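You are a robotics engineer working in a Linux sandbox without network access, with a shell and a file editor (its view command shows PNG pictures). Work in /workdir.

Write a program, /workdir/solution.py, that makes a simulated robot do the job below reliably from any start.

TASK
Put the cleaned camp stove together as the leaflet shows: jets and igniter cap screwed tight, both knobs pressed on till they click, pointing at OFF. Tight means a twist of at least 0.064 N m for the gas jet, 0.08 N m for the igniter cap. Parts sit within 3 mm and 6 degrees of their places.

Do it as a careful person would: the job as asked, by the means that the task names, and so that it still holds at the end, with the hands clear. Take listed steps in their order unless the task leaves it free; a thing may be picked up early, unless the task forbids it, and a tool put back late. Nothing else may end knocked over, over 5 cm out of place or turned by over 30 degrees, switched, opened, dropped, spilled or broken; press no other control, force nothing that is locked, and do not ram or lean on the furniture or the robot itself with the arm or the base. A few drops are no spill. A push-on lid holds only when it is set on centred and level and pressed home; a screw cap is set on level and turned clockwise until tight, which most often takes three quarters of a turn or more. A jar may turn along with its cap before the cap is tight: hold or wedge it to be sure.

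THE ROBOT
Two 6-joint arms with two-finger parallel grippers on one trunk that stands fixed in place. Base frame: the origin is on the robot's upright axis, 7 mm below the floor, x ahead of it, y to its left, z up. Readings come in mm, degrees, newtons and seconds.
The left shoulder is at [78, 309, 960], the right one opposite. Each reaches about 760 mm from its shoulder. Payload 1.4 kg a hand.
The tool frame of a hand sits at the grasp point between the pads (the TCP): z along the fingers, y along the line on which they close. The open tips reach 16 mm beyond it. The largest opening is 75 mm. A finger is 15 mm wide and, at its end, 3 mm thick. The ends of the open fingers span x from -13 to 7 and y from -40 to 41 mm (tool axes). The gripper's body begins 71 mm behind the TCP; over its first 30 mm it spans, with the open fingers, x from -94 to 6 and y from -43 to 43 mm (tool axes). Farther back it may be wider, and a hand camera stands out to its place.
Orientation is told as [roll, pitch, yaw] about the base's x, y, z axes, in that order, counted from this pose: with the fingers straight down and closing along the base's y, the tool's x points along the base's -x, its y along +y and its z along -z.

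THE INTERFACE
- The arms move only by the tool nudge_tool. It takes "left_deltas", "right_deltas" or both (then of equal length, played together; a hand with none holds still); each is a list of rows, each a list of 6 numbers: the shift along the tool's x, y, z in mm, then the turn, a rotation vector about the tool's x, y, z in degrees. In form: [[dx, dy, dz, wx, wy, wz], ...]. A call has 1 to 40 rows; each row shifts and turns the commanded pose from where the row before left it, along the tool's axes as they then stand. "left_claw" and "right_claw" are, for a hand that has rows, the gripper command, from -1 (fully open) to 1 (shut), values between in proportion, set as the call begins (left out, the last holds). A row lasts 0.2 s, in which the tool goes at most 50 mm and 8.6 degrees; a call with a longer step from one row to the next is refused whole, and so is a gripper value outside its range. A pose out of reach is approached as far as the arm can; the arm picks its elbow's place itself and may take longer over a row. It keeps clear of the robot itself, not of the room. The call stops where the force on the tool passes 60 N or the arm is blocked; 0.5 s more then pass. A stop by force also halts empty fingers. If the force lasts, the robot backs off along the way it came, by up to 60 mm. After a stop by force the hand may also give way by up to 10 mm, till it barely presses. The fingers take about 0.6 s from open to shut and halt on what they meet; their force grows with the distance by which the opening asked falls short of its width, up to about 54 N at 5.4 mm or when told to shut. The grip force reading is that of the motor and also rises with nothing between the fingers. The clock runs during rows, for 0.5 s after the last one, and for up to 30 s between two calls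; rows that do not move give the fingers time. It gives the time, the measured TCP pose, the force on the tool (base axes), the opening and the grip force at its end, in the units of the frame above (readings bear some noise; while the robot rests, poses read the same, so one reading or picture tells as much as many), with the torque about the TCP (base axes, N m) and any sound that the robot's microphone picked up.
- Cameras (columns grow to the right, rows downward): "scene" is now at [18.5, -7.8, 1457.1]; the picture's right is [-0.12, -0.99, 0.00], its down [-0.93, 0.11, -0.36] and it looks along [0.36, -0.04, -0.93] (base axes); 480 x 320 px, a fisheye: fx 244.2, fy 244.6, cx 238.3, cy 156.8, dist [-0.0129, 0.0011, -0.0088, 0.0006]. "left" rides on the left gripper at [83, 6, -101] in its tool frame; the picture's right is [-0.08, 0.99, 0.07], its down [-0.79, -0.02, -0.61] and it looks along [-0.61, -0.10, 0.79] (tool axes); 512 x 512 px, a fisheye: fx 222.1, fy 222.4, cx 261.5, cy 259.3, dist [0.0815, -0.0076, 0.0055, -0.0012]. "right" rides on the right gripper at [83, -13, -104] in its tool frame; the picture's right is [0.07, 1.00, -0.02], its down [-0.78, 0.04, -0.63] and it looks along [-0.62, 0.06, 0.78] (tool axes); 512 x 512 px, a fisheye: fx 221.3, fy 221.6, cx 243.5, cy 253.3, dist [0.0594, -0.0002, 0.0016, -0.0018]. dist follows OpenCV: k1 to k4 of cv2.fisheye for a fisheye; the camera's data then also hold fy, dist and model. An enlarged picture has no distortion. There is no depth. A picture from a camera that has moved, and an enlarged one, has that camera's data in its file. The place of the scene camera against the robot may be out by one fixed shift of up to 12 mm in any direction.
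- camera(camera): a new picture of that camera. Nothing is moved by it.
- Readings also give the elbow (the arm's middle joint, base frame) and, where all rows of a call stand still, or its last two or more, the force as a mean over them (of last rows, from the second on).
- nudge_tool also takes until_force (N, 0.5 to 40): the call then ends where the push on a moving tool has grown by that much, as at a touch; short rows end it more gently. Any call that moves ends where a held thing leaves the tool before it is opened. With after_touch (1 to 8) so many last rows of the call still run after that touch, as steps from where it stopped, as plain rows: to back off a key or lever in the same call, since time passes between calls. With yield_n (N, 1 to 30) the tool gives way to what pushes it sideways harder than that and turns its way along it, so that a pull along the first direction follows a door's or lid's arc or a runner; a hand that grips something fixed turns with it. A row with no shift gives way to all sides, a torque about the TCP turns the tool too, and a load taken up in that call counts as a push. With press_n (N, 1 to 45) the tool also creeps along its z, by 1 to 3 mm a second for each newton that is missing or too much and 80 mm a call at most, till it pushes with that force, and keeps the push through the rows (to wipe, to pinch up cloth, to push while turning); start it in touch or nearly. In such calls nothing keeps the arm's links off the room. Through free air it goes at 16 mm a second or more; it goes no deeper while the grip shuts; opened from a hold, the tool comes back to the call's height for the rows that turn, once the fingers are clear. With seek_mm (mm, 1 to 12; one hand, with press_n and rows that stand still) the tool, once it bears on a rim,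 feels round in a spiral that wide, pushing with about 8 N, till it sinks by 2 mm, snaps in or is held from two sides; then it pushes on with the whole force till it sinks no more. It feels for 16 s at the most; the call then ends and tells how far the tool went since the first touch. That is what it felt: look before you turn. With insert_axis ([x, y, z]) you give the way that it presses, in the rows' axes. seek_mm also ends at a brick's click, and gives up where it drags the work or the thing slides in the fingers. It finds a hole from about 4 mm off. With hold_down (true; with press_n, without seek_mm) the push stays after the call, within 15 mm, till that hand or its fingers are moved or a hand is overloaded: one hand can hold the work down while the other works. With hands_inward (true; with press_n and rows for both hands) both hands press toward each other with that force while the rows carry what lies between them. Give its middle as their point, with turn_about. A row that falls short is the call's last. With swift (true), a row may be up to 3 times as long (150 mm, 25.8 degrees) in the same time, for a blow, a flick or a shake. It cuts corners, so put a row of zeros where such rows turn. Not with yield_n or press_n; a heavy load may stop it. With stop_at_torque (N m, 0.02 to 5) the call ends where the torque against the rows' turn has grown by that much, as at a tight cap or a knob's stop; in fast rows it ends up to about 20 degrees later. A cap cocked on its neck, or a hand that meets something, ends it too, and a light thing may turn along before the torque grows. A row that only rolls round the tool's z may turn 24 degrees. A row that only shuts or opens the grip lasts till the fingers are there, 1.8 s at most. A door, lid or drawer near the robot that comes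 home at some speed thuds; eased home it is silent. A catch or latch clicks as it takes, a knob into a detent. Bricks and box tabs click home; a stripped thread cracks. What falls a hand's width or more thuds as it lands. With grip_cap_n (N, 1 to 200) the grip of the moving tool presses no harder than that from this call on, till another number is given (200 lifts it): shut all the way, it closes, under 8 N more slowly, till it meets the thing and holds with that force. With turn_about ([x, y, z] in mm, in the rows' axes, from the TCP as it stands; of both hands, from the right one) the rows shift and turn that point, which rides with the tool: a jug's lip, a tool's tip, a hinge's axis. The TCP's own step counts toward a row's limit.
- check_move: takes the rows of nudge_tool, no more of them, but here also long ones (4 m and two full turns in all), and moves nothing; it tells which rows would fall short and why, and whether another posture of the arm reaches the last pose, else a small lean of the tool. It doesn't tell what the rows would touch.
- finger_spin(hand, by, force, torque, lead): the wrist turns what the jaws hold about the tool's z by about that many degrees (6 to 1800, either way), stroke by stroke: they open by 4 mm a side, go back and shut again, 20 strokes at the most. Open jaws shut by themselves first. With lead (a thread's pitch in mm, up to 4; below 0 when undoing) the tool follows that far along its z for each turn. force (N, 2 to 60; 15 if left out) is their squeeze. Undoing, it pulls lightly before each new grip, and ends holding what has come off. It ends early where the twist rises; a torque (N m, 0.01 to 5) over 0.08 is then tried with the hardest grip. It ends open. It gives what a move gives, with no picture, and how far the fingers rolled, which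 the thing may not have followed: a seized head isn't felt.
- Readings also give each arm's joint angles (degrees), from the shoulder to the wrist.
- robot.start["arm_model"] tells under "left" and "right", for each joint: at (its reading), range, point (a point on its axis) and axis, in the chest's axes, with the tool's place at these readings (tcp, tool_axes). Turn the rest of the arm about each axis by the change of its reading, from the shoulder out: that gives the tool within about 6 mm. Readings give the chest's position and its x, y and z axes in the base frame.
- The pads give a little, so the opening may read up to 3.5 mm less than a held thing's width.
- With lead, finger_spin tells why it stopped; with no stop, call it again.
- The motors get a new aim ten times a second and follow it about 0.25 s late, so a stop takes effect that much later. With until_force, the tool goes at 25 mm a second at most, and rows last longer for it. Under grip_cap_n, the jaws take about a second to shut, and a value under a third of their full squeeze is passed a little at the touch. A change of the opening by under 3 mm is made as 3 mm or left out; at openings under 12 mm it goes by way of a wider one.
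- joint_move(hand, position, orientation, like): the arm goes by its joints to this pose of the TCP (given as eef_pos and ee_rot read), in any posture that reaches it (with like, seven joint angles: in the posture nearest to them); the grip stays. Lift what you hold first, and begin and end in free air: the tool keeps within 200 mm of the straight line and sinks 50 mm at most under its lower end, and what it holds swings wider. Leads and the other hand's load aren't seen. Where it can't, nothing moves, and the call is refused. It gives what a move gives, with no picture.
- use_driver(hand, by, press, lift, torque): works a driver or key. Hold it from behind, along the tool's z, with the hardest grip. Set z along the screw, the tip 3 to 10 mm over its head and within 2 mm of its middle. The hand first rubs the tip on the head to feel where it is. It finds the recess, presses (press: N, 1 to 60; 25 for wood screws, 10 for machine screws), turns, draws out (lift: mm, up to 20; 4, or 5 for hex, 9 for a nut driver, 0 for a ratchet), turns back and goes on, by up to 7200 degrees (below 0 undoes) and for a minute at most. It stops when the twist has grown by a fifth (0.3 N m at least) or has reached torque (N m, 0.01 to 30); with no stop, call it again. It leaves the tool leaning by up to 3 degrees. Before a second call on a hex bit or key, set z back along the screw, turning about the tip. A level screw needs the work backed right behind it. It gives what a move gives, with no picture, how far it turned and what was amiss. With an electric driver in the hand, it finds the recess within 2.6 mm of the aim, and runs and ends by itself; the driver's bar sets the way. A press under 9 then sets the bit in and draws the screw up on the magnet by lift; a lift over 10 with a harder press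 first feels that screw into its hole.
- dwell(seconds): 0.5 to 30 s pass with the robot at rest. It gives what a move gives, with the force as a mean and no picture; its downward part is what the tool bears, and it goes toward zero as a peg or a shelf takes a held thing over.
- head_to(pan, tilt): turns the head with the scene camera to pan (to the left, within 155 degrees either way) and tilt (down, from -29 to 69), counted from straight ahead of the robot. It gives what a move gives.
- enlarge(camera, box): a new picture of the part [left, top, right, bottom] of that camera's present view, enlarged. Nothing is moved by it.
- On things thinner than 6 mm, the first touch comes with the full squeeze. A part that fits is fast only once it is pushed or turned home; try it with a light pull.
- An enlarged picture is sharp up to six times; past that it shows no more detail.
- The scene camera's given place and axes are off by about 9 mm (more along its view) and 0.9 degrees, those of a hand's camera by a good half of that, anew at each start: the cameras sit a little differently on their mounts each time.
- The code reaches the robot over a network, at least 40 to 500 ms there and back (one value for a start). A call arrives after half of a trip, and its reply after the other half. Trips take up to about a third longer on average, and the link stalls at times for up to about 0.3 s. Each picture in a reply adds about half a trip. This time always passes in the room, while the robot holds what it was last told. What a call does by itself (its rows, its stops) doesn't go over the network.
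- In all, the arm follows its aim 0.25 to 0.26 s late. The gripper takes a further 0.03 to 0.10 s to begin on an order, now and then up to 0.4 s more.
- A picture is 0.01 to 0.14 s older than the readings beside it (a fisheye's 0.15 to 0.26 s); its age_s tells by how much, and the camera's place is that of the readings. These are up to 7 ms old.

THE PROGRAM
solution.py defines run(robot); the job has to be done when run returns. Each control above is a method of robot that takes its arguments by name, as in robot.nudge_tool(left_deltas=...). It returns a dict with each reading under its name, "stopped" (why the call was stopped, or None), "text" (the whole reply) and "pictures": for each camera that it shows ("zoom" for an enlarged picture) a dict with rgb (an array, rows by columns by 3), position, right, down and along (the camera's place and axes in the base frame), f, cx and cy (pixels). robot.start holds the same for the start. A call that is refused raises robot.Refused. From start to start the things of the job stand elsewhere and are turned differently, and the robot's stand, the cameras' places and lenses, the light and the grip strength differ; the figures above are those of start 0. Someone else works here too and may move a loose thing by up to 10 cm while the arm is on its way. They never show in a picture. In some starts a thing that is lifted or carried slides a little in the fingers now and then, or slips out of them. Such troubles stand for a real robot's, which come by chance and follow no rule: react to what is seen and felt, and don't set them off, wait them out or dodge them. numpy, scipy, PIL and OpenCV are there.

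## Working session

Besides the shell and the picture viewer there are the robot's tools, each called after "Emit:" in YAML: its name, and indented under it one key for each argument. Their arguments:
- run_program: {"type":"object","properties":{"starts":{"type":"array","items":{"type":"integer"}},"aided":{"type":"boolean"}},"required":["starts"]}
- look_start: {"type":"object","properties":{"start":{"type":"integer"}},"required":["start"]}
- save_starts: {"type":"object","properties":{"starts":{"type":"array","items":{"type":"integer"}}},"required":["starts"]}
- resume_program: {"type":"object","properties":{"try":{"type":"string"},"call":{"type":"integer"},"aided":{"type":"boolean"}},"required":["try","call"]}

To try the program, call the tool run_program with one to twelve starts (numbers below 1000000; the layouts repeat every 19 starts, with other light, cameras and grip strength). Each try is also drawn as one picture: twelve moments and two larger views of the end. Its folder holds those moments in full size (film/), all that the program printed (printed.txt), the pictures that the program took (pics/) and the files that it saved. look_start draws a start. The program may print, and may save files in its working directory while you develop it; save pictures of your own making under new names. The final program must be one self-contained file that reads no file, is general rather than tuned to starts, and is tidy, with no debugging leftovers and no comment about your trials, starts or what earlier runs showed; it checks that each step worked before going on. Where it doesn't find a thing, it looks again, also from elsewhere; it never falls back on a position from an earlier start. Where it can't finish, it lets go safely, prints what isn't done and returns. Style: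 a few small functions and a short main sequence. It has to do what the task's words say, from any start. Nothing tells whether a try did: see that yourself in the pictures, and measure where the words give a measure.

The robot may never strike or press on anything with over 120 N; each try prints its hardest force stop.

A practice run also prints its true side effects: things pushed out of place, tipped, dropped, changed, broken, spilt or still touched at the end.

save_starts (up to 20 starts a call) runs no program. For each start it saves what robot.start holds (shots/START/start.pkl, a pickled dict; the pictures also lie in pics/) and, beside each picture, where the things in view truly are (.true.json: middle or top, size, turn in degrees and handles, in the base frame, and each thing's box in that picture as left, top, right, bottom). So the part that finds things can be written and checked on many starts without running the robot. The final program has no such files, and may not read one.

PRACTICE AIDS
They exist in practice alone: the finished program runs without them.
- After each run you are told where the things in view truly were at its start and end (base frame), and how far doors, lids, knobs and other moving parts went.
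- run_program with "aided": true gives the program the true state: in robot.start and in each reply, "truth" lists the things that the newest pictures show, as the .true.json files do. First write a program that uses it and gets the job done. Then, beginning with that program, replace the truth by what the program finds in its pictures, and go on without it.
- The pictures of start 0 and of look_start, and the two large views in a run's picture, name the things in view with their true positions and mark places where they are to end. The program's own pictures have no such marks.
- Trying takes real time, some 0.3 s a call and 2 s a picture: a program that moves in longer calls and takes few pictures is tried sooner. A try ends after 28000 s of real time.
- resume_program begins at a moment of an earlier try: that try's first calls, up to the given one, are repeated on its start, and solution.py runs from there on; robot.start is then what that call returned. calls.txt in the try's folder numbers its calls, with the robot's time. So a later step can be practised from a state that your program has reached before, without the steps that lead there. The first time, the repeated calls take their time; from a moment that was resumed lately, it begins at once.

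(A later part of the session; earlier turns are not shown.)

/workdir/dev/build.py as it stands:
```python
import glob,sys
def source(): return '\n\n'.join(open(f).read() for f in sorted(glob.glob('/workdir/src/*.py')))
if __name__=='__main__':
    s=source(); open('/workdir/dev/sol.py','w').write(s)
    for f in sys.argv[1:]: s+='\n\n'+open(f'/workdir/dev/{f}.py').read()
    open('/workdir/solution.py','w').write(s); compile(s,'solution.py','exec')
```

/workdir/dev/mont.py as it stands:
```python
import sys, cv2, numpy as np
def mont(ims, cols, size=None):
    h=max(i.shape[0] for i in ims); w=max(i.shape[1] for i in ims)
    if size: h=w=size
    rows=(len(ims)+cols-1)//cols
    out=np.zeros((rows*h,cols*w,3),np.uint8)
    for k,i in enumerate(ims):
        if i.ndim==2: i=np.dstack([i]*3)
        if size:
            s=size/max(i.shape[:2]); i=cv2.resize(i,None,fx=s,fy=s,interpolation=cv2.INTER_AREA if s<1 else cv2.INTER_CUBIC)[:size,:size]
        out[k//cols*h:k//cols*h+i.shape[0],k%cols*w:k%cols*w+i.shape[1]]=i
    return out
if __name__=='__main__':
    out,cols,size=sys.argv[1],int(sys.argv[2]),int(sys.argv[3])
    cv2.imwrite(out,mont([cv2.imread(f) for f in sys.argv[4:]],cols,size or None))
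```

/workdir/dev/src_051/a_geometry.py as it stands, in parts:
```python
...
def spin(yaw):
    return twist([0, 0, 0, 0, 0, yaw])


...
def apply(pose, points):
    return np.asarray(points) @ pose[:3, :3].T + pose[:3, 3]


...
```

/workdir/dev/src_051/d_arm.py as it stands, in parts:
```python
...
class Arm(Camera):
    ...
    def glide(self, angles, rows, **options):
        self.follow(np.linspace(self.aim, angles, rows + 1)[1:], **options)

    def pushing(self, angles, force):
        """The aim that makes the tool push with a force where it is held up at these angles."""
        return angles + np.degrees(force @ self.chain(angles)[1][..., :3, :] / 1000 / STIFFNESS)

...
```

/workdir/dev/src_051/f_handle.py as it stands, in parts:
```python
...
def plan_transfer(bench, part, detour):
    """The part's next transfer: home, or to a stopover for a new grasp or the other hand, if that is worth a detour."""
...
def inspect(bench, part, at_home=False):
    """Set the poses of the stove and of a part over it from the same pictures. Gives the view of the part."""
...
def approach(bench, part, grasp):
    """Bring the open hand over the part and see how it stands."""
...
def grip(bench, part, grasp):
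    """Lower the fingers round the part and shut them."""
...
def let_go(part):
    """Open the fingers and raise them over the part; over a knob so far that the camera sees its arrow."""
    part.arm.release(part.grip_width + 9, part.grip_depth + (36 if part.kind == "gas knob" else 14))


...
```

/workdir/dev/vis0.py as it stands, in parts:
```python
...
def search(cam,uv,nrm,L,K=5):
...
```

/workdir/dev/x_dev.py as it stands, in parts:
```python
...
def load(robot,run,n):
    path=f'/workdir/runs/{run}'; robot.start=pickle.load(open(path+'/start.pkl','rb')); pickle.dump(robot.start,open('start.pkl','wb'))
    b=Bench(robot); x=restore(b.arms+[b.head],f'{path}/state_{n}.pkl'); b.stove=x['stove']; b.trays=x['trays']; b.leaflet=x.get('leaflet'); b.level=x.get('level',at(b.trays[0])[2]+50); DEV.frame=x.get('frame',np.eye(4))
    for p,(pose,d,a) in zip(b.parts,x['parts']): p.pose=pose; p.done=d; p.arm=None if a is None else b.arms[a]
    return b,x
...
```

View /tmp/m.png

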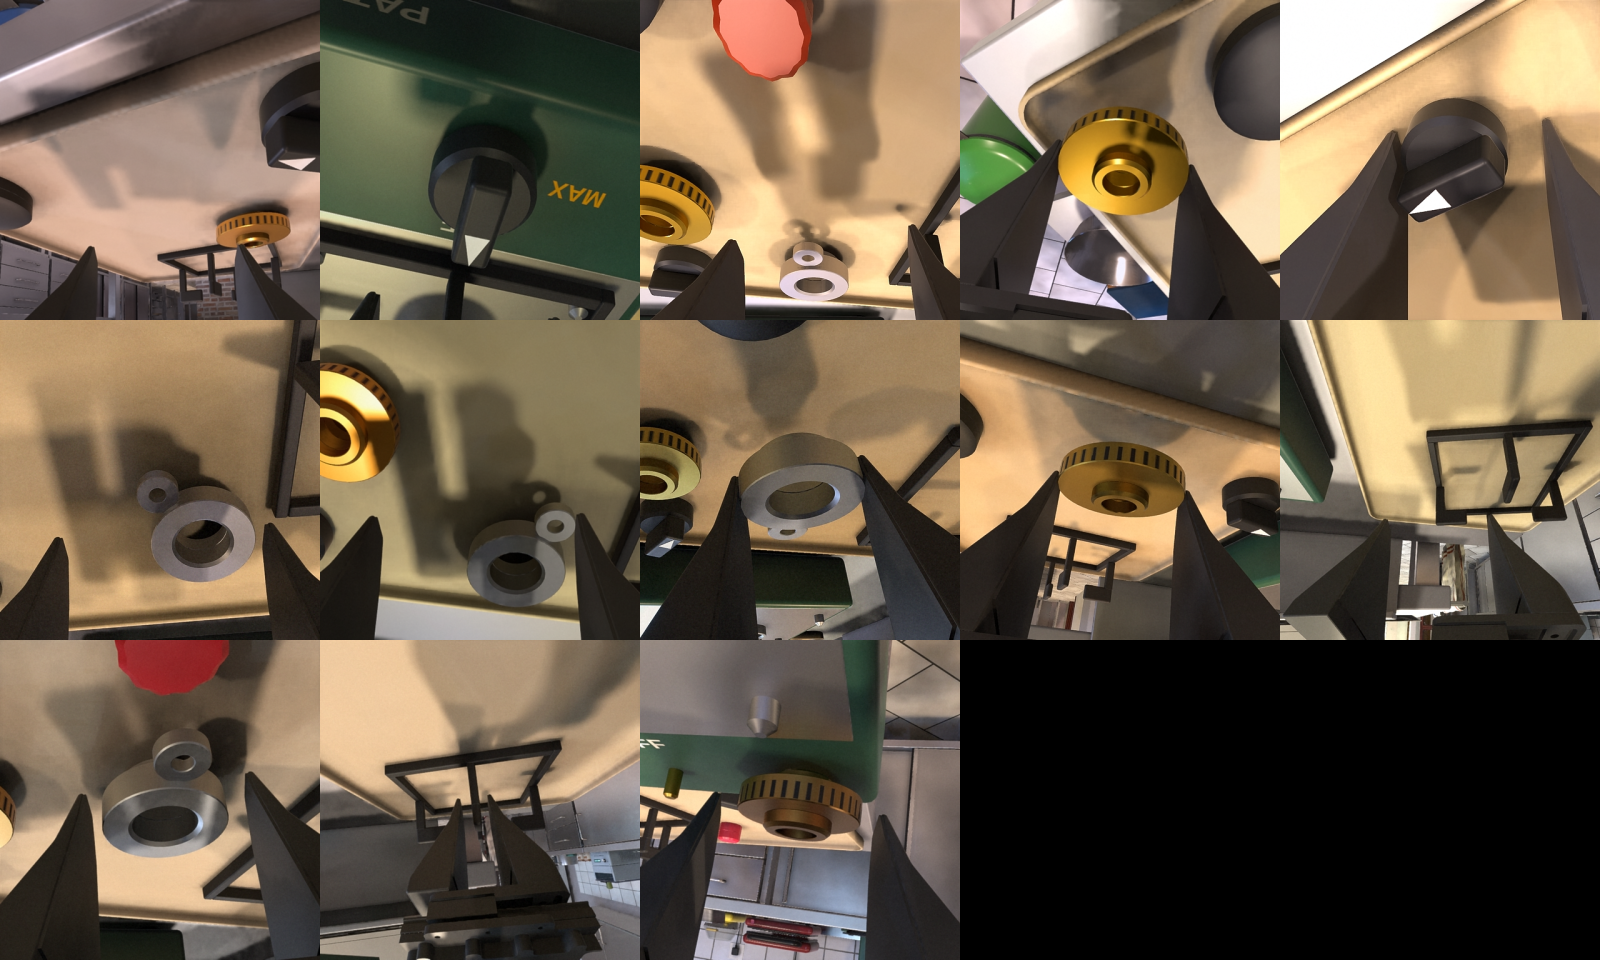

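```bash
cd /workdir && cat > dev/t_cap.py <<'E'
import re,glob,numpy as np,collections
np.set_printoptions(precision=2,suppress=True,linewidth=200)
R=collections.defaultdict(list)
vec=lambda s:np.array(s.split(),float)
for f in sorted(glob.glob('/workdir/runs/04[0-9]_*/log.txt')):
    low=None;n=0
    for l in open(f):
        if 'PLAN' in l: n=0; plan=l
        m=re.search(r'(lowered|LEFT (.*?)) gap \[(.*?)\] true \[(.*?)\]',l)
        if not m: continue
        if m[1]=='lowered': low=vec(m[3])[:2],vec(m[4])[:2]; n+=1; F=re.search(r'F \[(.*?)\]',l)[1]
        elif low is not None: R[m[2].split(' ',1)[1]].append(np.r_[low[0],low[1],vec(m[3])[:2],vec(m[4])[:2],n,vec(m[3])[2]])
for k in ('burner head','flame ring','burner cap','pan support','gas jet'):
    A=np.array(R[k]); q=lambda v:np.percentile(np.hypot(*v.T),(50,90,97,100))
    print(k,len(A),'lowered est',q(A[:,:2]),'left est',q(A[:,4:6]),'left true',q(A[:,6:8]),'est-true',q(A[:,4:6]-A[:,6:8]),'moved est',q(A[:,4:6]-A[:,:2]),'tries',A[:,8].mean().round(2),A[:,8].max())
E
python3 dev/t_cap.py; grep -h -B14 "LEFT.*burner cap" runs/049_start2{30,37,44}/log.txt | grep -v "fit#\|stage" | cut -c1-170
```

```text
burner head 102 lowered est [0.7  1.14 1.62 2.21] left est [0.85 1.34 1.51 1.61] left true [1.04 1.76 2.14 2.33] est-true [1.   1.43 1.7  2.2 ] moved est [0.61 1.49 2.12 2.42] tries 1.03 2.0
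flame ring 102 lowered est [0.78 1.24 1.48 2.19] left est [0.89 1.41 1.51 1.84] left true [1.   1.74 2.1  2.62] est-true [0.63 1.21 1.5  1.93] moved est [0.54 1.29 1.58 2.06] tries 1.05 4.0
burner cap 103 lowered est [0.98 1.36 1.52 1.72] left est [1.2  1.92 2.28 2.46] left true [1.35 2.4  2.84 3.7 ] est-true [0.85 1.33 1.72 2.72] moved est [0.71 1.72 1.94 2.56] tries 1.57 8.0
pan support 104 lowered est [0.77 1.26 1.89 2.55] left est [0.79 1.31 1.74 2.91] left true [0.95 1.62 1.86 2.28] est-true [0.71 1.49 2.27 2.44] moved est [0.32 1.17 2.11 2.37] tries 1.11 3.0
gas jet 104 lowered est [0.93 1.36 1.47 1.57] left est [0.62 1.08 1.3  1.71] left true [0.67 1.19 1.4  1.71] est-true [0.9  1.54 2.   2.21] moved est [0.5  1.12 1.25 1.77] tries 1.11 7.0
[654 t994] hover gap [12.7 -8.1 15.5 -0.  -1.5  0.7] true [ 12.3  -7.9  12.3 -24. ] sc [0.63 0.61]
[657 t1000] lowered gap [-1.1 -0.3  1.   0.   0.8 -0.1] true [ -2.1   0.1  -0.7 -25. ] sc [0.57 0.61] F [-1.6  0.   3.1] M [ 0.04 -0.02  0.  ] lag [-0.23  1.68  0.98  2.1
[661 t1005] LEFT small burner cap gap [-1.3 -0.3 -0.4 -0.  -0.  -0. ] true [ -1.1  -0.2  -0.7 -25. ] sc [0.52 0.5 ]
--
[675 t1025] hover gap [-10.7   5.5  18.9  -0.1   0.2  -0.5] true [ -10.3    6.    19.3 -167. ] sc [0.63 0.72]
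[678 t1033] lowered gap [-1.2  3.6  5.5 -0.1  0.6 -0.4] true [  -0.4    4.3    5.3 -167. ] sc [0.62 0.73] F [2. 0. 8.] M [ 0.04  0.16 -0.02] lag [ 0.29  1.9   1.17 -1.17 
[681 t1036] hover gap [ 1.8 -3.4 10.8 -0.1 -0.2 -0.2] true [   1.7   -3.5   10.3 -166. ] sc [0.65 0.72]
[684 t1038] lowered gap [ 0.3 -1.  -0.3  0.2 -0.3  0.4] true [   0.3   -1.    -0.7 -166. ] sc [0.63 0.7 ] F [-1.  -0.1  2.8] M [ 0.01 -0.08 -0.01] lag [-0.12  1.09  0.69 
[688 t1043] LEFT large burner cap gap [ 0.3 -0.7 -0.4 -0.1 -0.1 -0. ] true [   0.5   -0.    -0.7 -166. ] sc [0.62 0.74]
--
[475 t796] held 45.6 [-4.7  3.2  2.7  0.   1.6] rose [-3.5  -1.27 24.53]
[479 t803] hover gap [ 5.3 -3.6 11.2 -0.5 -1.1  0.2] true [ 4.7 -2.6  7.3 92. ] sc [0.66 0.64]
[482 t809] lowered gap [0.5 0.1 1.5 0.2 0.4 0.1] true [-2.4  1.2 -1.7 92. ] sc [0.67 0.67] F [ 0.8 -0.3  3.6] M [-0.03 -0.09  0.02] lag [ 0.21  1.48  0.68  2.69 -0.28 -0.
[486 t813] LEFT small burner cap gap [-1.4  1.  -0.2  0.6  1.4 -0. ] true [-1.4  1.2 -0.7 92. ] sc [0.66 0.63]
--
[501 t836] hover gap [-2.8  0.5 20.3  0.7 -0.2 -0.3] true [  -2.3    0.1   18.3 -133. ] sc [0.58 0.58]
[504 t844] lowered gap [-0.6 -0.8  0.4 -0.6  0.9  0.4] true [  -1.3   -1.9   -0.7 -132. ] sc [0.52 0.59] F [ 0.  -0.7  2.1] M [ 0.09 -0.09  0.02] lag [ 0.04  1.37  1.03  
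[508 t854] LEFT large burner cap gap [-0.6 -2.2 -0.6 -0.4  0.5 -0. ] true [  -0.3   -2.9   -0.7 -132. ] sc [0.58 0.66]
--
[409 t732] held 56.2 [-0.9 -2.8  2.4  0.   0.6] rose [-4.44 -2.76 25.7 ]
[413 t738] hover gap [ 4.4 -3.1 10.7 -1.  -0.4 -0.2] true [  4.3  -3.3   9.3 -57. ] sc [0.56 0.56]
[416 t743] lowered gap [-0.4  1.   0.2  0.6  0.1 -0.2] true [ -0.5   1.1  -0.7 -57. ] sc [0.53 0.51] F [-0.5 -0.5  3. ] M [ 0.04 -0.08  0.06] lag [ 0.24  1.34 -0.    2.25
[420 t749] LEFT large burner cap gap [-0.9  2.1 -0.6  0.3  0.2  0. ] true [ -1.4   2.1  -0.7 -57. ] sc [0.57 0.57]
--
[433 t772] held 46.0 [-0.7  2.5  2.   0.   1. ] rose [-2.08 -0.56 27.36]
[437 t778] hover gap [-2.3 -0.7 16.5 -0.7  0.   0.2] true [ -2.   -1.4  15.3 -87. ] sc [0.56 0.57]
[440 t783] lowered gap [ 0.7  0.7  0.1  0.  -0.3 -0.1] true [  1.1   0.4  -0.7 -87. ] sc [0.55 0.56] F [0.5 0.4 3.1] M [-0.09 -0.09 -0.02] lag [ 0.23  1.39  1.13  1.16  0
[444 t789] LEFT small burner cap gap [ 1.   1.3 -0.6  0.4 -0.1  0. ] true [  1.1   0.4  -0.7 -87. ] sc [0.7  0.61]
```

```bash
cd /workdir && python3 - <<'E'
import re,glob,collections
C=collections.Counter(); T=collections.Counter(); n=0
for f in sorted(glob.glob('/workdir/runs/03[5-9]_*/log.txt')+glob.glob('/workdir/runs/04[0-9]_*/log.txt')):
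    n+=1; plan=None
    for l in open(f):
        m=re.search(r'PLAN (?:small |large )?(.*?) (left|right)',l)
        if m: plan=m[1]
        if 'TROUBLE' in l:
            if 'left the tool' in l: C[plan]+=1
            elif f>'/workdir/runs/040': T[re.sub('small |large ','',l.split('TROUBLE')[1].strip())[:70]]+=1
print(n,C); [print(v,k) for k,v in T.most_common()]
E
python3 - <<'E'
import sys,glob,subprocess
fs=[]
for a,k in (('052_start305@593',5),('052_start306@883',5)):
    run,call=a.split('@'); run='/workdir/runs/'+run
    calls=[int(l.split()[0]) for l in open(run+'/calls.txt') if 'enlarge' in l]
    zs=sorted(glob.glob(run+'/pics/*zoom.png'),key=lambda f:int(f.split('/')[-1].split('_')[0]))
    i=max(j for j,c in enumerate(calls) if c<int(call)); fs+=zs[i-k+1:i+1]
subprocess.run(['python3','/workdir/dev/mont.py','/tmp/m.png','5','320']+fs)
E
```

```text
98 Counter({'burner cap': 6, 'burner head': 6, 'flame ring': 5, 'gas jet': 2, 'igniter cap': 1, 'pan support': 1})
5 the gas knob sits badly
4 the stove is not where it was expected
4 the burner cap is not where it was expected
3 the burner head is not where it was expected
2 the pan support sits badly
2 stopped in row 4 (right hand): the arm was blocked (hand on something 
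2 the flame ring is not where it was expected
2 the pan support is not where it was expected
2 the gas knob does not drop into its place
2 the gas jet is not where it was expected
1 a pose was out of reach
1 the burner head does not drop into its place
```

View /tmp/m.png

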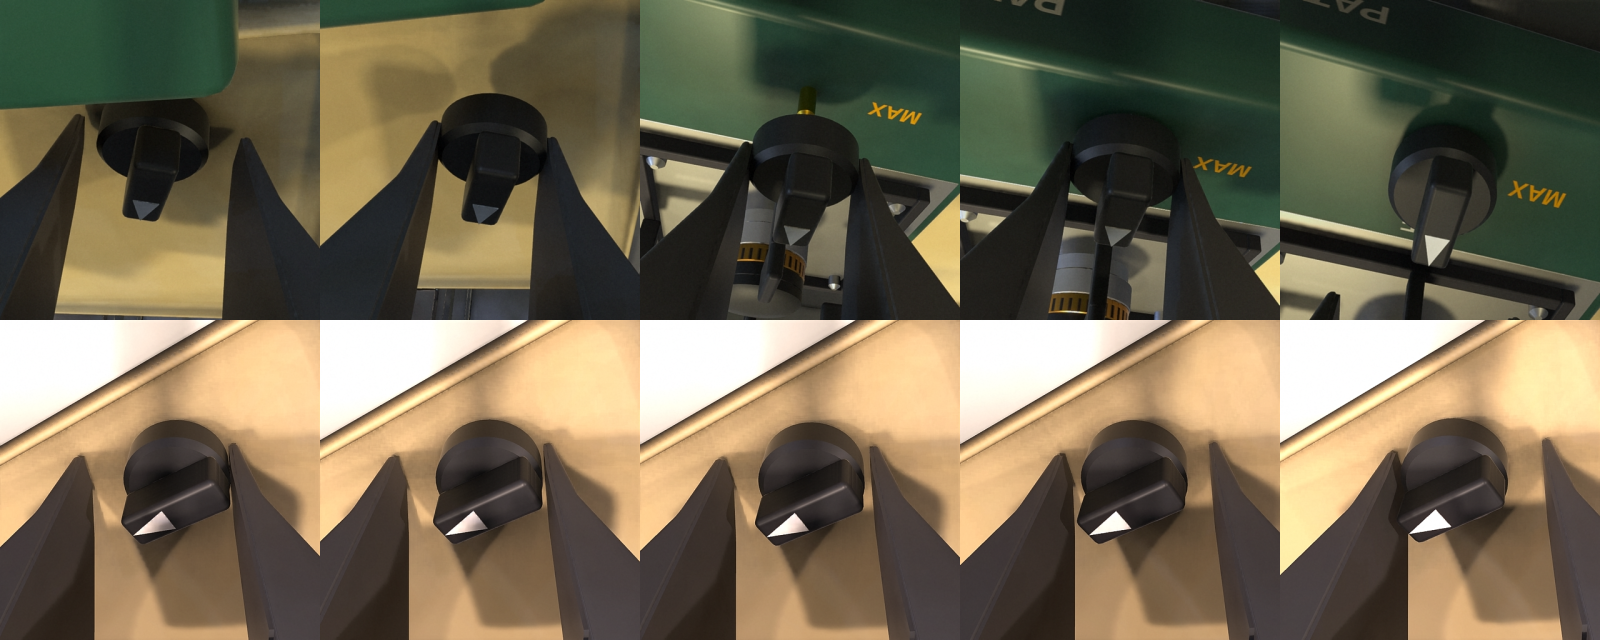

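```bash
cd /workdir && grep -E "STATE|LEFT" runs/049_start240/log.txt | cut -c1-70 | sed -n 10,22p; N=$(grep -A1 "LEFT large burner cap" runs/049_start240/log.txt | grep STATE | awk '{print $NF}'); echo N=$N; cat > dev/x_c.py <<E
def run(robot):
    if robot.start.get('stopped'):
        print('STOPPED:',robot.start['stopped']); return
    if not robot.start.get('truth'):
        print('no stop',robot.start['text'][-300:]); return
    robot=Spy(robot); b,x=load(robot,'049_start240',$N)
    p=next(p for p in b.parts if p.name=='large burner cap'); p.done=False
    t=plan_transfer(b,p,np.inf); p.arm=a=t.arm
    approach(b,p,t.grasp); grip(b,p,t.grasp); q=a.aim
    for yaw in (0,180,45,225,90,270,135,315):
        a.glide(a.pushing(q,apply(spin(yaw),(8,0,-1))),4,rest=2)
        inspect(b,p,True); print(yaw,rel(b,p))
    a.glide(q,4); let_go(p)
E
python3 dev/build.py x_dev x_c
```

```text
[359 t586] STATE 359
[382 t621] LEFT large flame ring gap [-0.8 -0.4 -0.8 -0.3 -0.1 -0. ] t
[382 t621] STATE 382
[404 t652] LEFT small flame ring gap [-0.5 -0.9 -0.8 -0.4  0.1 -0. ] t
[404 t652] STATE 404
[428 t683] LEFT large burner cap gap [-1.  -0.6 -0.9 -0.2  0.1 -0. ] t
[428 t683] STATE 428
[450 t714] LEFT small burner cap gap [-0.7  0.7 -0.7  0.1 -0.  -0. ] t
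[450 t714] STATE 450
[473 t749] LEFT large pan support gap [ 0.9 -1.  -0.2 -0.3 -0.1 -0. ] 
[473 t749] STATE 473
[494 t780] LEFT small pan support gap [-0.4  0.4 -0.2  0.  -0.2  0.1] 
[494 t780] STATE 494
N=428
```

Emit:
resume_program:
  try: "049_start240"
  call: 428
  aided: true

```text
start 240: the program ran to its end; ended at 750 s after 40 calls; force stops 0; side effects: none; picture: runs/054_start240/film.png
truly, at the start (base frame, mm): camp stove middle [553.0, 100.0, 798.0], turned -84.0 degrees; small burner head middle [465.0, 400.0, 775.0], turned -143.0 degrees; small flame ring middle [388.0, 445.0, 776.0], turned 164.0 degrees; small burner cap middle [410.0, 376.0, 773.0], turned 176.0 degrees; pan support middle [616.0, 413.0, 792.0], turned 12.0 degrees; large burner head middle [553.0, -223.0, 775.0], turned -45.0 degrees; large flame ring middle [473.0, -282.0, 776.0], turned 25.0 degrees; large burner cap middle [471.0, -188.0, 773.0], turned 93.0 degrees; pan support middle [675.0, -155.0, 792.0], turned -87.0 degrees; gas jet middle [474.0, 344.0, 773.0], turned 15.0 degrees; gas knob middle [418.0, 314.0, 778.0], turned -110.0 degrees; gas jet middle [527.0, -111.0, 773.0], turned -89.0 degrees; gas knob middle [465.0, -112.0, 778.0], turned 110.0 degrees; igniter cap middle [489.0, 470.0, 775.0], turned 31.0 degrees; beige parts tray middle [523.0, 411.0, 767.0], turned -84.0 degrees; beige parts tray middle [586.0, -205.0, 767.0], turned -84.0 degrees
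truly, at the end (base frame, mm): camp stove middle [553.0, 100.0, 798.0], turned -84.0 degrees; small burner head middle [566.0, 180.0, 820.0], turned -84.0 degrees; small flame ring middle [561.0, 184.0, 835.0], turned 135.0 degrees; small burner cap middle [410.0, 376.0, 773.0], turned 176.0 degrees; pan support middle [616.0, 413.0, 792.0], turned 12.0 degrees; large burner head middle [584.0, 18.0, 820.0], turned -83.0 degrees; large flame ring middle [580.0, 21.0, 835.0], turned 34.0 degrees; large burner cap middle [580.0, 21.0, 848.0], turned 102.0 degrees; pan support middle [675.0, -155.0, 792.0], turned -87.0 degrees; gas knob middle [418.0, 314.0, 778.0], turned -110.0 degrees; gas knob middle [465.0, -112.0, 778.0], turned 110.0 degrees; igniter cap middle [489.0, 470.0, 775.0], turned 31.0 degrees; beige parts tray middle [586.0, -205.0, 767.0], turned -84.0 degrees; camp stove leaflet middle [803.0, 128.0, 1046.0], turned -84.0 degrees; tap button middle [497.0, -117.0, 511.0], turned -84.0 degrees; beige parts tray middle [523.0, 411.0, 767.0], turned -84.0 degrees
0 gap [  0.4   2.1 -11.   -0.5  -0.7  -0. ] true [  -0.3    3.3    0.3 -172. ] sc [0.5  0.59]
180 gap [-0.4 -1.4 -0.8 -0.3 -0.1  0. ] true [  -0.7   -0.7   -0.7 -173. ] sc [0.55 0.56]
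45 gap [-2.   1.   1.   0.8 -0.   0. ] true [  -2.4    2.5    0.3 -173. ] sc [0.51 0.52]
225 gap [ 0.7 -1.7 -0.5 -0.3 -0.2 -0. ] true [   0.3   -0.8   -0.7 -173. ] sc [0.52 0.54]
90 gap [-1.8 -0.3 -0.8  0.   0.3  0. ] true [  -2.6    0.5   -0.7 -173. ] sc [0.51 0.55]
270 gap [ 1.7 -0.8  0.1 -0.1 -0.8 -0. ] true [   1.4    0.1   -0.7 -173. ] sc [0.54 0.53]
135 gap [-1.  -0.5 -1.   0.   0.   0. ] true [  -1.7   -0.6   -0.7 -173. ] sc [0.54 0.55]
315 gap [ 1.4 -0.2  2.1  0.4 -0.1  0. ] true [   1.6    2.1    1.3 -173. ] sc [0.55 0.53]
```

Emit:
resume_program:
  try: "053_start1902"
  call: 399

```text
start 1902: the program ran to its end; ended at 639 s after 0 calls; force stops 0; side effects: none; picture: runs/055_start1902/film.png
truly, at the start (base frame, mm): camp stove middle [641.0, -65.0, 781.0], turned -162.0 degrees; small burner head middle [584.0, 240.0, 759.0], turned 65.0 degrees; small flame ring middle [514.0, 200.0, 759.0], turned -112.0 degrees; small burner cap middle [504.0, 296.0, 756.0], turned -90.0 degrees; pan support middle [717.0, 229.0, 775.0], turned 98.0 degrees; large burner head middle [558.0, -351.0, 759.0], turned -29.0 degrees; large flame ring middle [479.0, -447.0, 759.0], turned 29.0 degrees; large burner cap middle [480.0, -373.0, 756.0], turned -5.0 degrees; pan support middle [696.0, -362.0, 775.0], turned -85.0 degrees; gas jet middle [595.0, 141.0, 756.0], turned -27.0 degrees; gas knob middle [518.0, 134.0, 762.0], turned -89.0 degrees; gas jet middle [542.0, -277.0, 756.0], turned -20.0 degrees; gas knob middle [479.0, -265.0, 762.0], turned -165.0 degrees; igniter cap middle [552.0, 295.0, 758.0], turned -57.0 degrees; beige parts tray middle [609.0, -364.0, 750.0], turned -88.0 degrees
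truly, at the end (base frame, mm): camp stove middle [562.0, -68.0, 781.0], turned -166.0 degrees; small burner head middle [583.0, 243.0, 759.0], turned 66.0 degrees; small flame ring middle [514.0, 200.0, 759.0], turned -112.0 degrees; small burner cap middle [504.0, 296.0, 756.0], turned -90.0 degrees; pan support middle [717.0, 229.0, 775.0], turned 98.0 degrees; large burner head middle [558.0, -351.0, 759.0], turned -29.0 degrees; large flame ring middle [479.0, -447.0, 759.0], turned 29.0 degrees; large burner cap middle [480.0, -373.0, 756.0], turned -5.0 degrees; pan support middle [696.0, -362.0, 775.0], turned -85.0 degrees; gas jet middle [487.0, -106.0, 805.0], turned -48.0 degrees; gas knob middle [518.0, 134.0, 762.0], turned -89.0 degrees; gas jet middle [646.0, -67.0, 805.0], turned 22.0 degrees; gas knob middle [479.0, -265.0, 762.0], turned -165.0 degrees; igniter cap middle [552.0, 295.0, 758.0], turned -57.0 degrees; beige parts tray middle [618.0, 236.0, 750.0], turned -85.0 degrees; pump stem middle [540.0, 280.0, 566.0], turned -84.0 degrees
STOPPED: stopped in row 5 (left hand): the held thing left the tool; the commanded pose is now the measured one
```

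Emit:
resume_program:
  try: "053_start1902"
  call: 661

```text
start 1902: the program ran to its end; ended at 1096 s after 0 calls; force stops 0; side effects: stove grate small is still touched; picture: runs/056_start1902/film.png
truly, at the start (base frame, mm): camp stove middle [641.0, -65.0, 781.0], turned -162.0 degrees; small burner head middle [584.0, 240.0, 759.0], turned 65.0 degrees; small flame ring middle [514.0, 200.0, 759.0], turned -112.0 degrees; small burner cap middle [504.0, 296.0, 756.0], turned -90.0 degrees; pan support middle [717.0, 229.0, 775.0], turned 98.0 degrees; large burner head middle [558.0, -351.0, 759.0], turned -29.0 degrees; large flame ring middle [479.0, -447.0, 759.0], turned 29.0 degrees; large burner cap middle [480.0, -373.0, 756.0], turned -5.0 degrees; pan support middle [696.0, -362.0, 775.0], turned -85.0 degrees; gas jet middle [595.0, 141.0, 756.0], turned -27.0 degrees; gas knob middle [518.0, 134.0, 762.0], turned -89.0 degrees; gas jet middle [542.0, -277.0, 756.0], turned -20.0 degrees; gas knob middle [479.0, -265.0, 762.0], turned -165.0 degrees; igniter cap middle [552.0, 295.0, 758.0], turned -57.0 degrees; beige parts tray middle [609.0, -364.0, 750.0], turned -88.0 degrees
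truly, at the end (base frame, mm): camp stove middle [562.0, -68.0, 781.0], turned -166.0 degrees; small burner head middle [644.0, -71.0, 804.0], turned -169.0 degrees; small flame ring middle [647.0, -66.0, 818.0], turned 143.0 degrees; small burner cap middle [439.0, 13.0, 801.0], turned -148.0 degrees; pan support middle [719.0, 227.0, 806.0], turned 99.0 degrees; large burner head middle [409.0, -18.0, 809.0], turned -150.0 degrees; large flame ring middle [474.0, -445.0, 759.0], turned 29.0 degrees; large burner cap middle [480.0, -108.0, 813.0], turned 28.0 degrees; pan support middle [646.0, -67.0, 820.0], turned -76.0 degrees; gas jet middle [487.0, -106.0, 805.0], turned -48.0 degrees; gas knob middle [518.0, 134.0, 762.0], turned -89.0 degrees; gas knob middle [479.0, -265.0, 762.0], turned -165.0 degrees; igniter cap middle [552.0, 295.0, 758.0], turned -57.0 degrees; beige parts tray middle [618.0, 236.0, 750.0], turned -85.0 degrees; pump stem middle [540.0, 280.0, 566.0], turned -84.0 degrees; green parts tray middle [657.0, 216.0, 485.0], turned -84.0 degrees
no stop force: 0.1
right_joint angles: [-36.0, 4.4, 0.0, 104.2, 66.9, 91.6, -32.9]
right_elbow: [93.1, -324.2, 1223.0]
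left joints allow a turn about the tool's z of: [130.0, -100.0]
chest position: [0.0, 0.1, 960.0]
chest axes: [[1.0, 0.0, 0.0], [0.0, 1.0, 0.0], [0.0, 0.0, 1.0]]
head pan, tilt: [0.0, 51.9]
```

Emit:
resume_program:
  try: "053_start1915"
  call: 597

```text
start 1915: the program ran to its end; ended at 925 s after 0 calls; force stops 0; side effects: none; picture: runs/057_start1915/film.png
truly, at the start (base frame, mm): camp stove middle [613.0, -76.0, 781.0], turned -177.0 degrees; small burner head middle [548.0, 233.0, 758.0], turned 50.0 degrees; small flame ring middle [462.0, 311.0, 759.0], turned 96.0 degrees; small burner cap middle [488.0, 199.0, 756.0], turned 91.0 degrees; pan support middle [688.0, 232.0, 775.0], turned -161.0 degrees; large burner head middle [526.0, -345.0, 758.0], turned -129.0 degrees; large flame ring middle [431.0, -343.0, 759.0], turned -172.0 degrees; large burner cap middle [460.0, -415.0, 756.0], turned -52.0 degrees; pan support middle [650.0, -343.0, 775.0], turned -108.0 degrees; gas knob middle [492.0, 130.0, 761.0], turned 49.0 degrees; gas jet middle [512.0, -288.0, 756.0], turned 105.0 degrees; gas knob middle [432.0, -275.0, 761.0], turned -113.0 degrees; igniter cap middle [581.0, 289.0, 758.0], turned -100.0 degrees
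truly, at the end (base frame, mm): camp stove middle [540.0, -78.0, 781.0], turned 175.0 degrees; small burner head middle [615.0, -108.0, 803.0], turned 174.0 degrees; small flame ring middle [410.0, 17.0, 804.0], turned 12.0 degrees; small burner cap middle [488.0, 199.0, 756.0], turned 91.0 degrees; pan support middle [688.0, 232.0, 775.0], turned -161.0 degrees; large burner head middle [452.0, -92.0, 803.0], turned 176.0 degrees; large flame ring middle [431.0, -343.0, 759.0], turned -172.0 degrees; large burner cap middle [460.0, -415.0, 756.0], turned -52.0 degrees; pan support middle [650.0, -343.0, 775.0], turned -108.0 degrees; gas jet middle [456.0, -89.0, 805.0], turned 55.0 degrees; gas knob middle [492.0, 130.0, 761.0], turned 49.0 degrees; gas jet middle [620.0, -103.0, 805.0], turned 134.0 degrees; gas knob middle [432.0, -275.0, 761.0], turned -113.0 degrees; igniter cap middle [581.0, 289.0, 758.0], turned -100.0 degrees; beige parts tray middle [614.0, 235.0, 750.0], turned -83.0 degrees; beige parts tray middle [574.0, -358.0, 750.0], turned -93.0 degrees
STOPPED: stopped in row 6 (right hand): the held thing left the tool; the commanded pose is now the measured one
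```

```bash
cd /workdir && cp dev/final_051.py solution.py && for d in runs/052_* runs/053_*; do cmp -s solution.py $d/solution.py || echo DIFFERS $d; done; python3 -c "import solution"; wc -l solution.py; grep -nE "truth|pickle|open\(|imwrite|# dev|print\(" solution.py; grep -niE "#.*(trial|start [0-9]|run [0-9]|earlier)" solution.py
python3 - <<'E'
import sys,glob,subprocess
fs=[]
for a in ('052_start306@571','053_start317@307','053_start317@363','053_start1902@662'):
    run,call=a.split('@'); run='/workdir/runs/'+run; call=int(call)
    L=[l.split() for l in open(run+'/calls.txt')]
    calls=[int(l[0]) for l in L if l[3]=='enlarge']
    zs=sorted(glob.glob(run+'/pics/*zoom.png'),key=lambda f:int(f.split('/')[-1].split('_')[0]))
    i=max(j for j,c in enumerate(calls) if c<call); fs+=[zs[i],zs[i+1]]
    print(a,[(l[1],l[3][:3]) for l in L[call-4:call+4]])
subprocess.run(['python3','/workdir/dev/mont.py','/tmp/m.png','4','400']+fs)
E
```

```text
1714 solution.py
1712:        print(f"Stopped because {trouble}. Not put on: {undone or 'nothing'}.")
052_start306@571 [('843.3', 'nud'), ('843.3', 'enl'), ('844.9', 'nud'), ('845.6', 'joi'), ('846.6', 'nud'), ('849.4', 'nud'), ('851.6', 'nud'), ('852.6', 'hea')]
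053_start317@307 [('497.1', 'enl'), ('498.6', 'nud'), ('499.1', 'nud'), ('499.9', 'joi'), ('500.8', 'nud'), ('503.6', 'nud'), ('506.0', 'nud'), ('507.1', 'hea')]
053_start317@363 [('560.2', 'nud'), ('560.3', 'enl'), ('562.4', 'nud'), ('563.2', 'joi'), ('564.2', 'nud'), ('567.0', 'nud'), ('569.5', 'nud'), ('570.6', 'hea')]
053_start1902@662 [('1086.3', 'enl'), ('1088.4', 'nud'), ('1090.1', 'nud'), ('1091.0', 'joi'), ('1092.1', 'nud'), ('1095.2', 'nud'), ('1098.9', 'nud'), ('1100.1', 'hea')]
```

View /tmp/m.png

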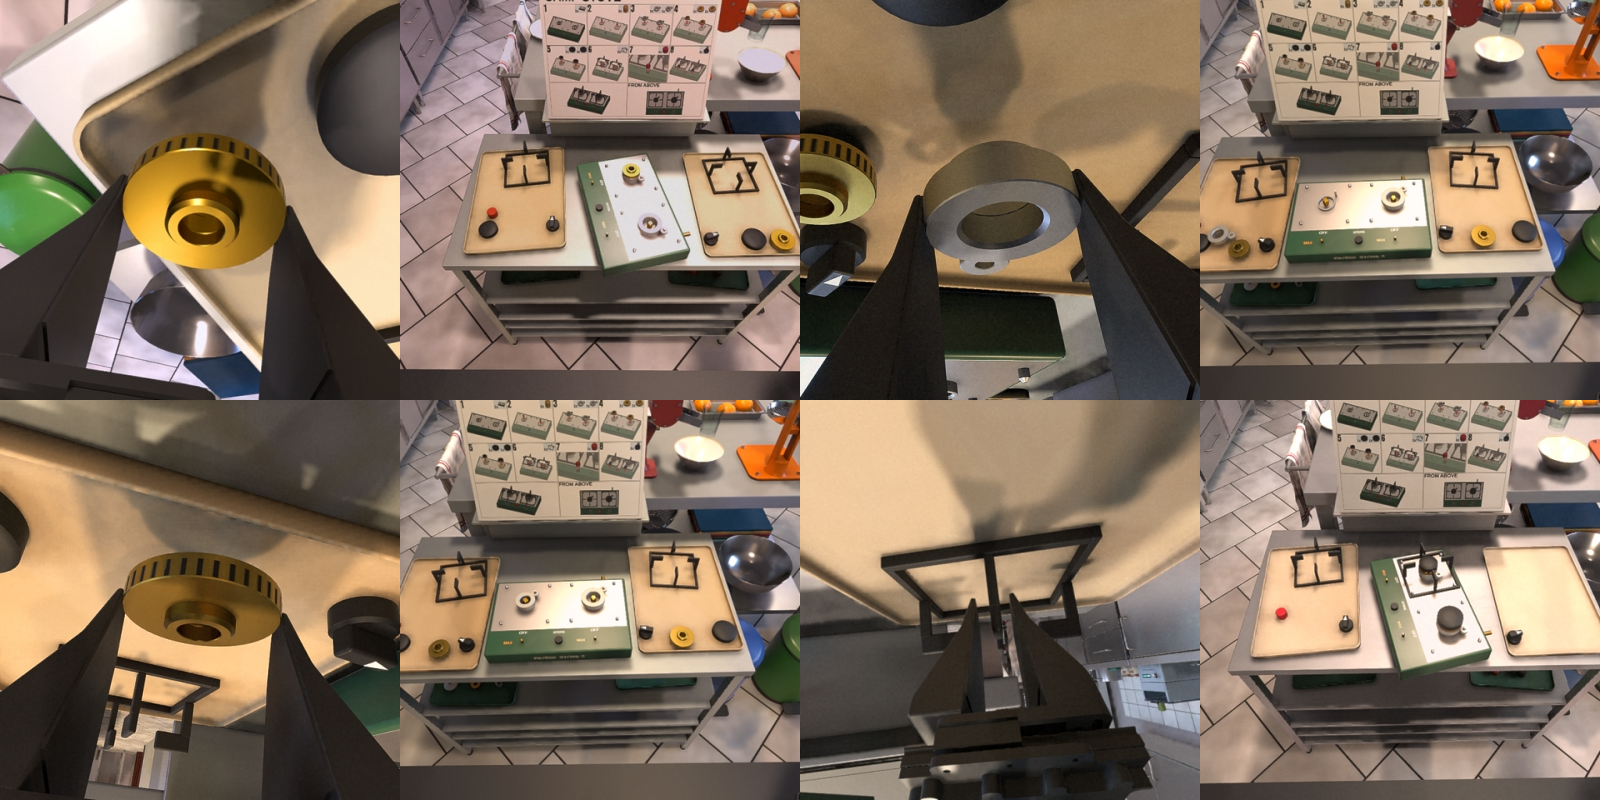

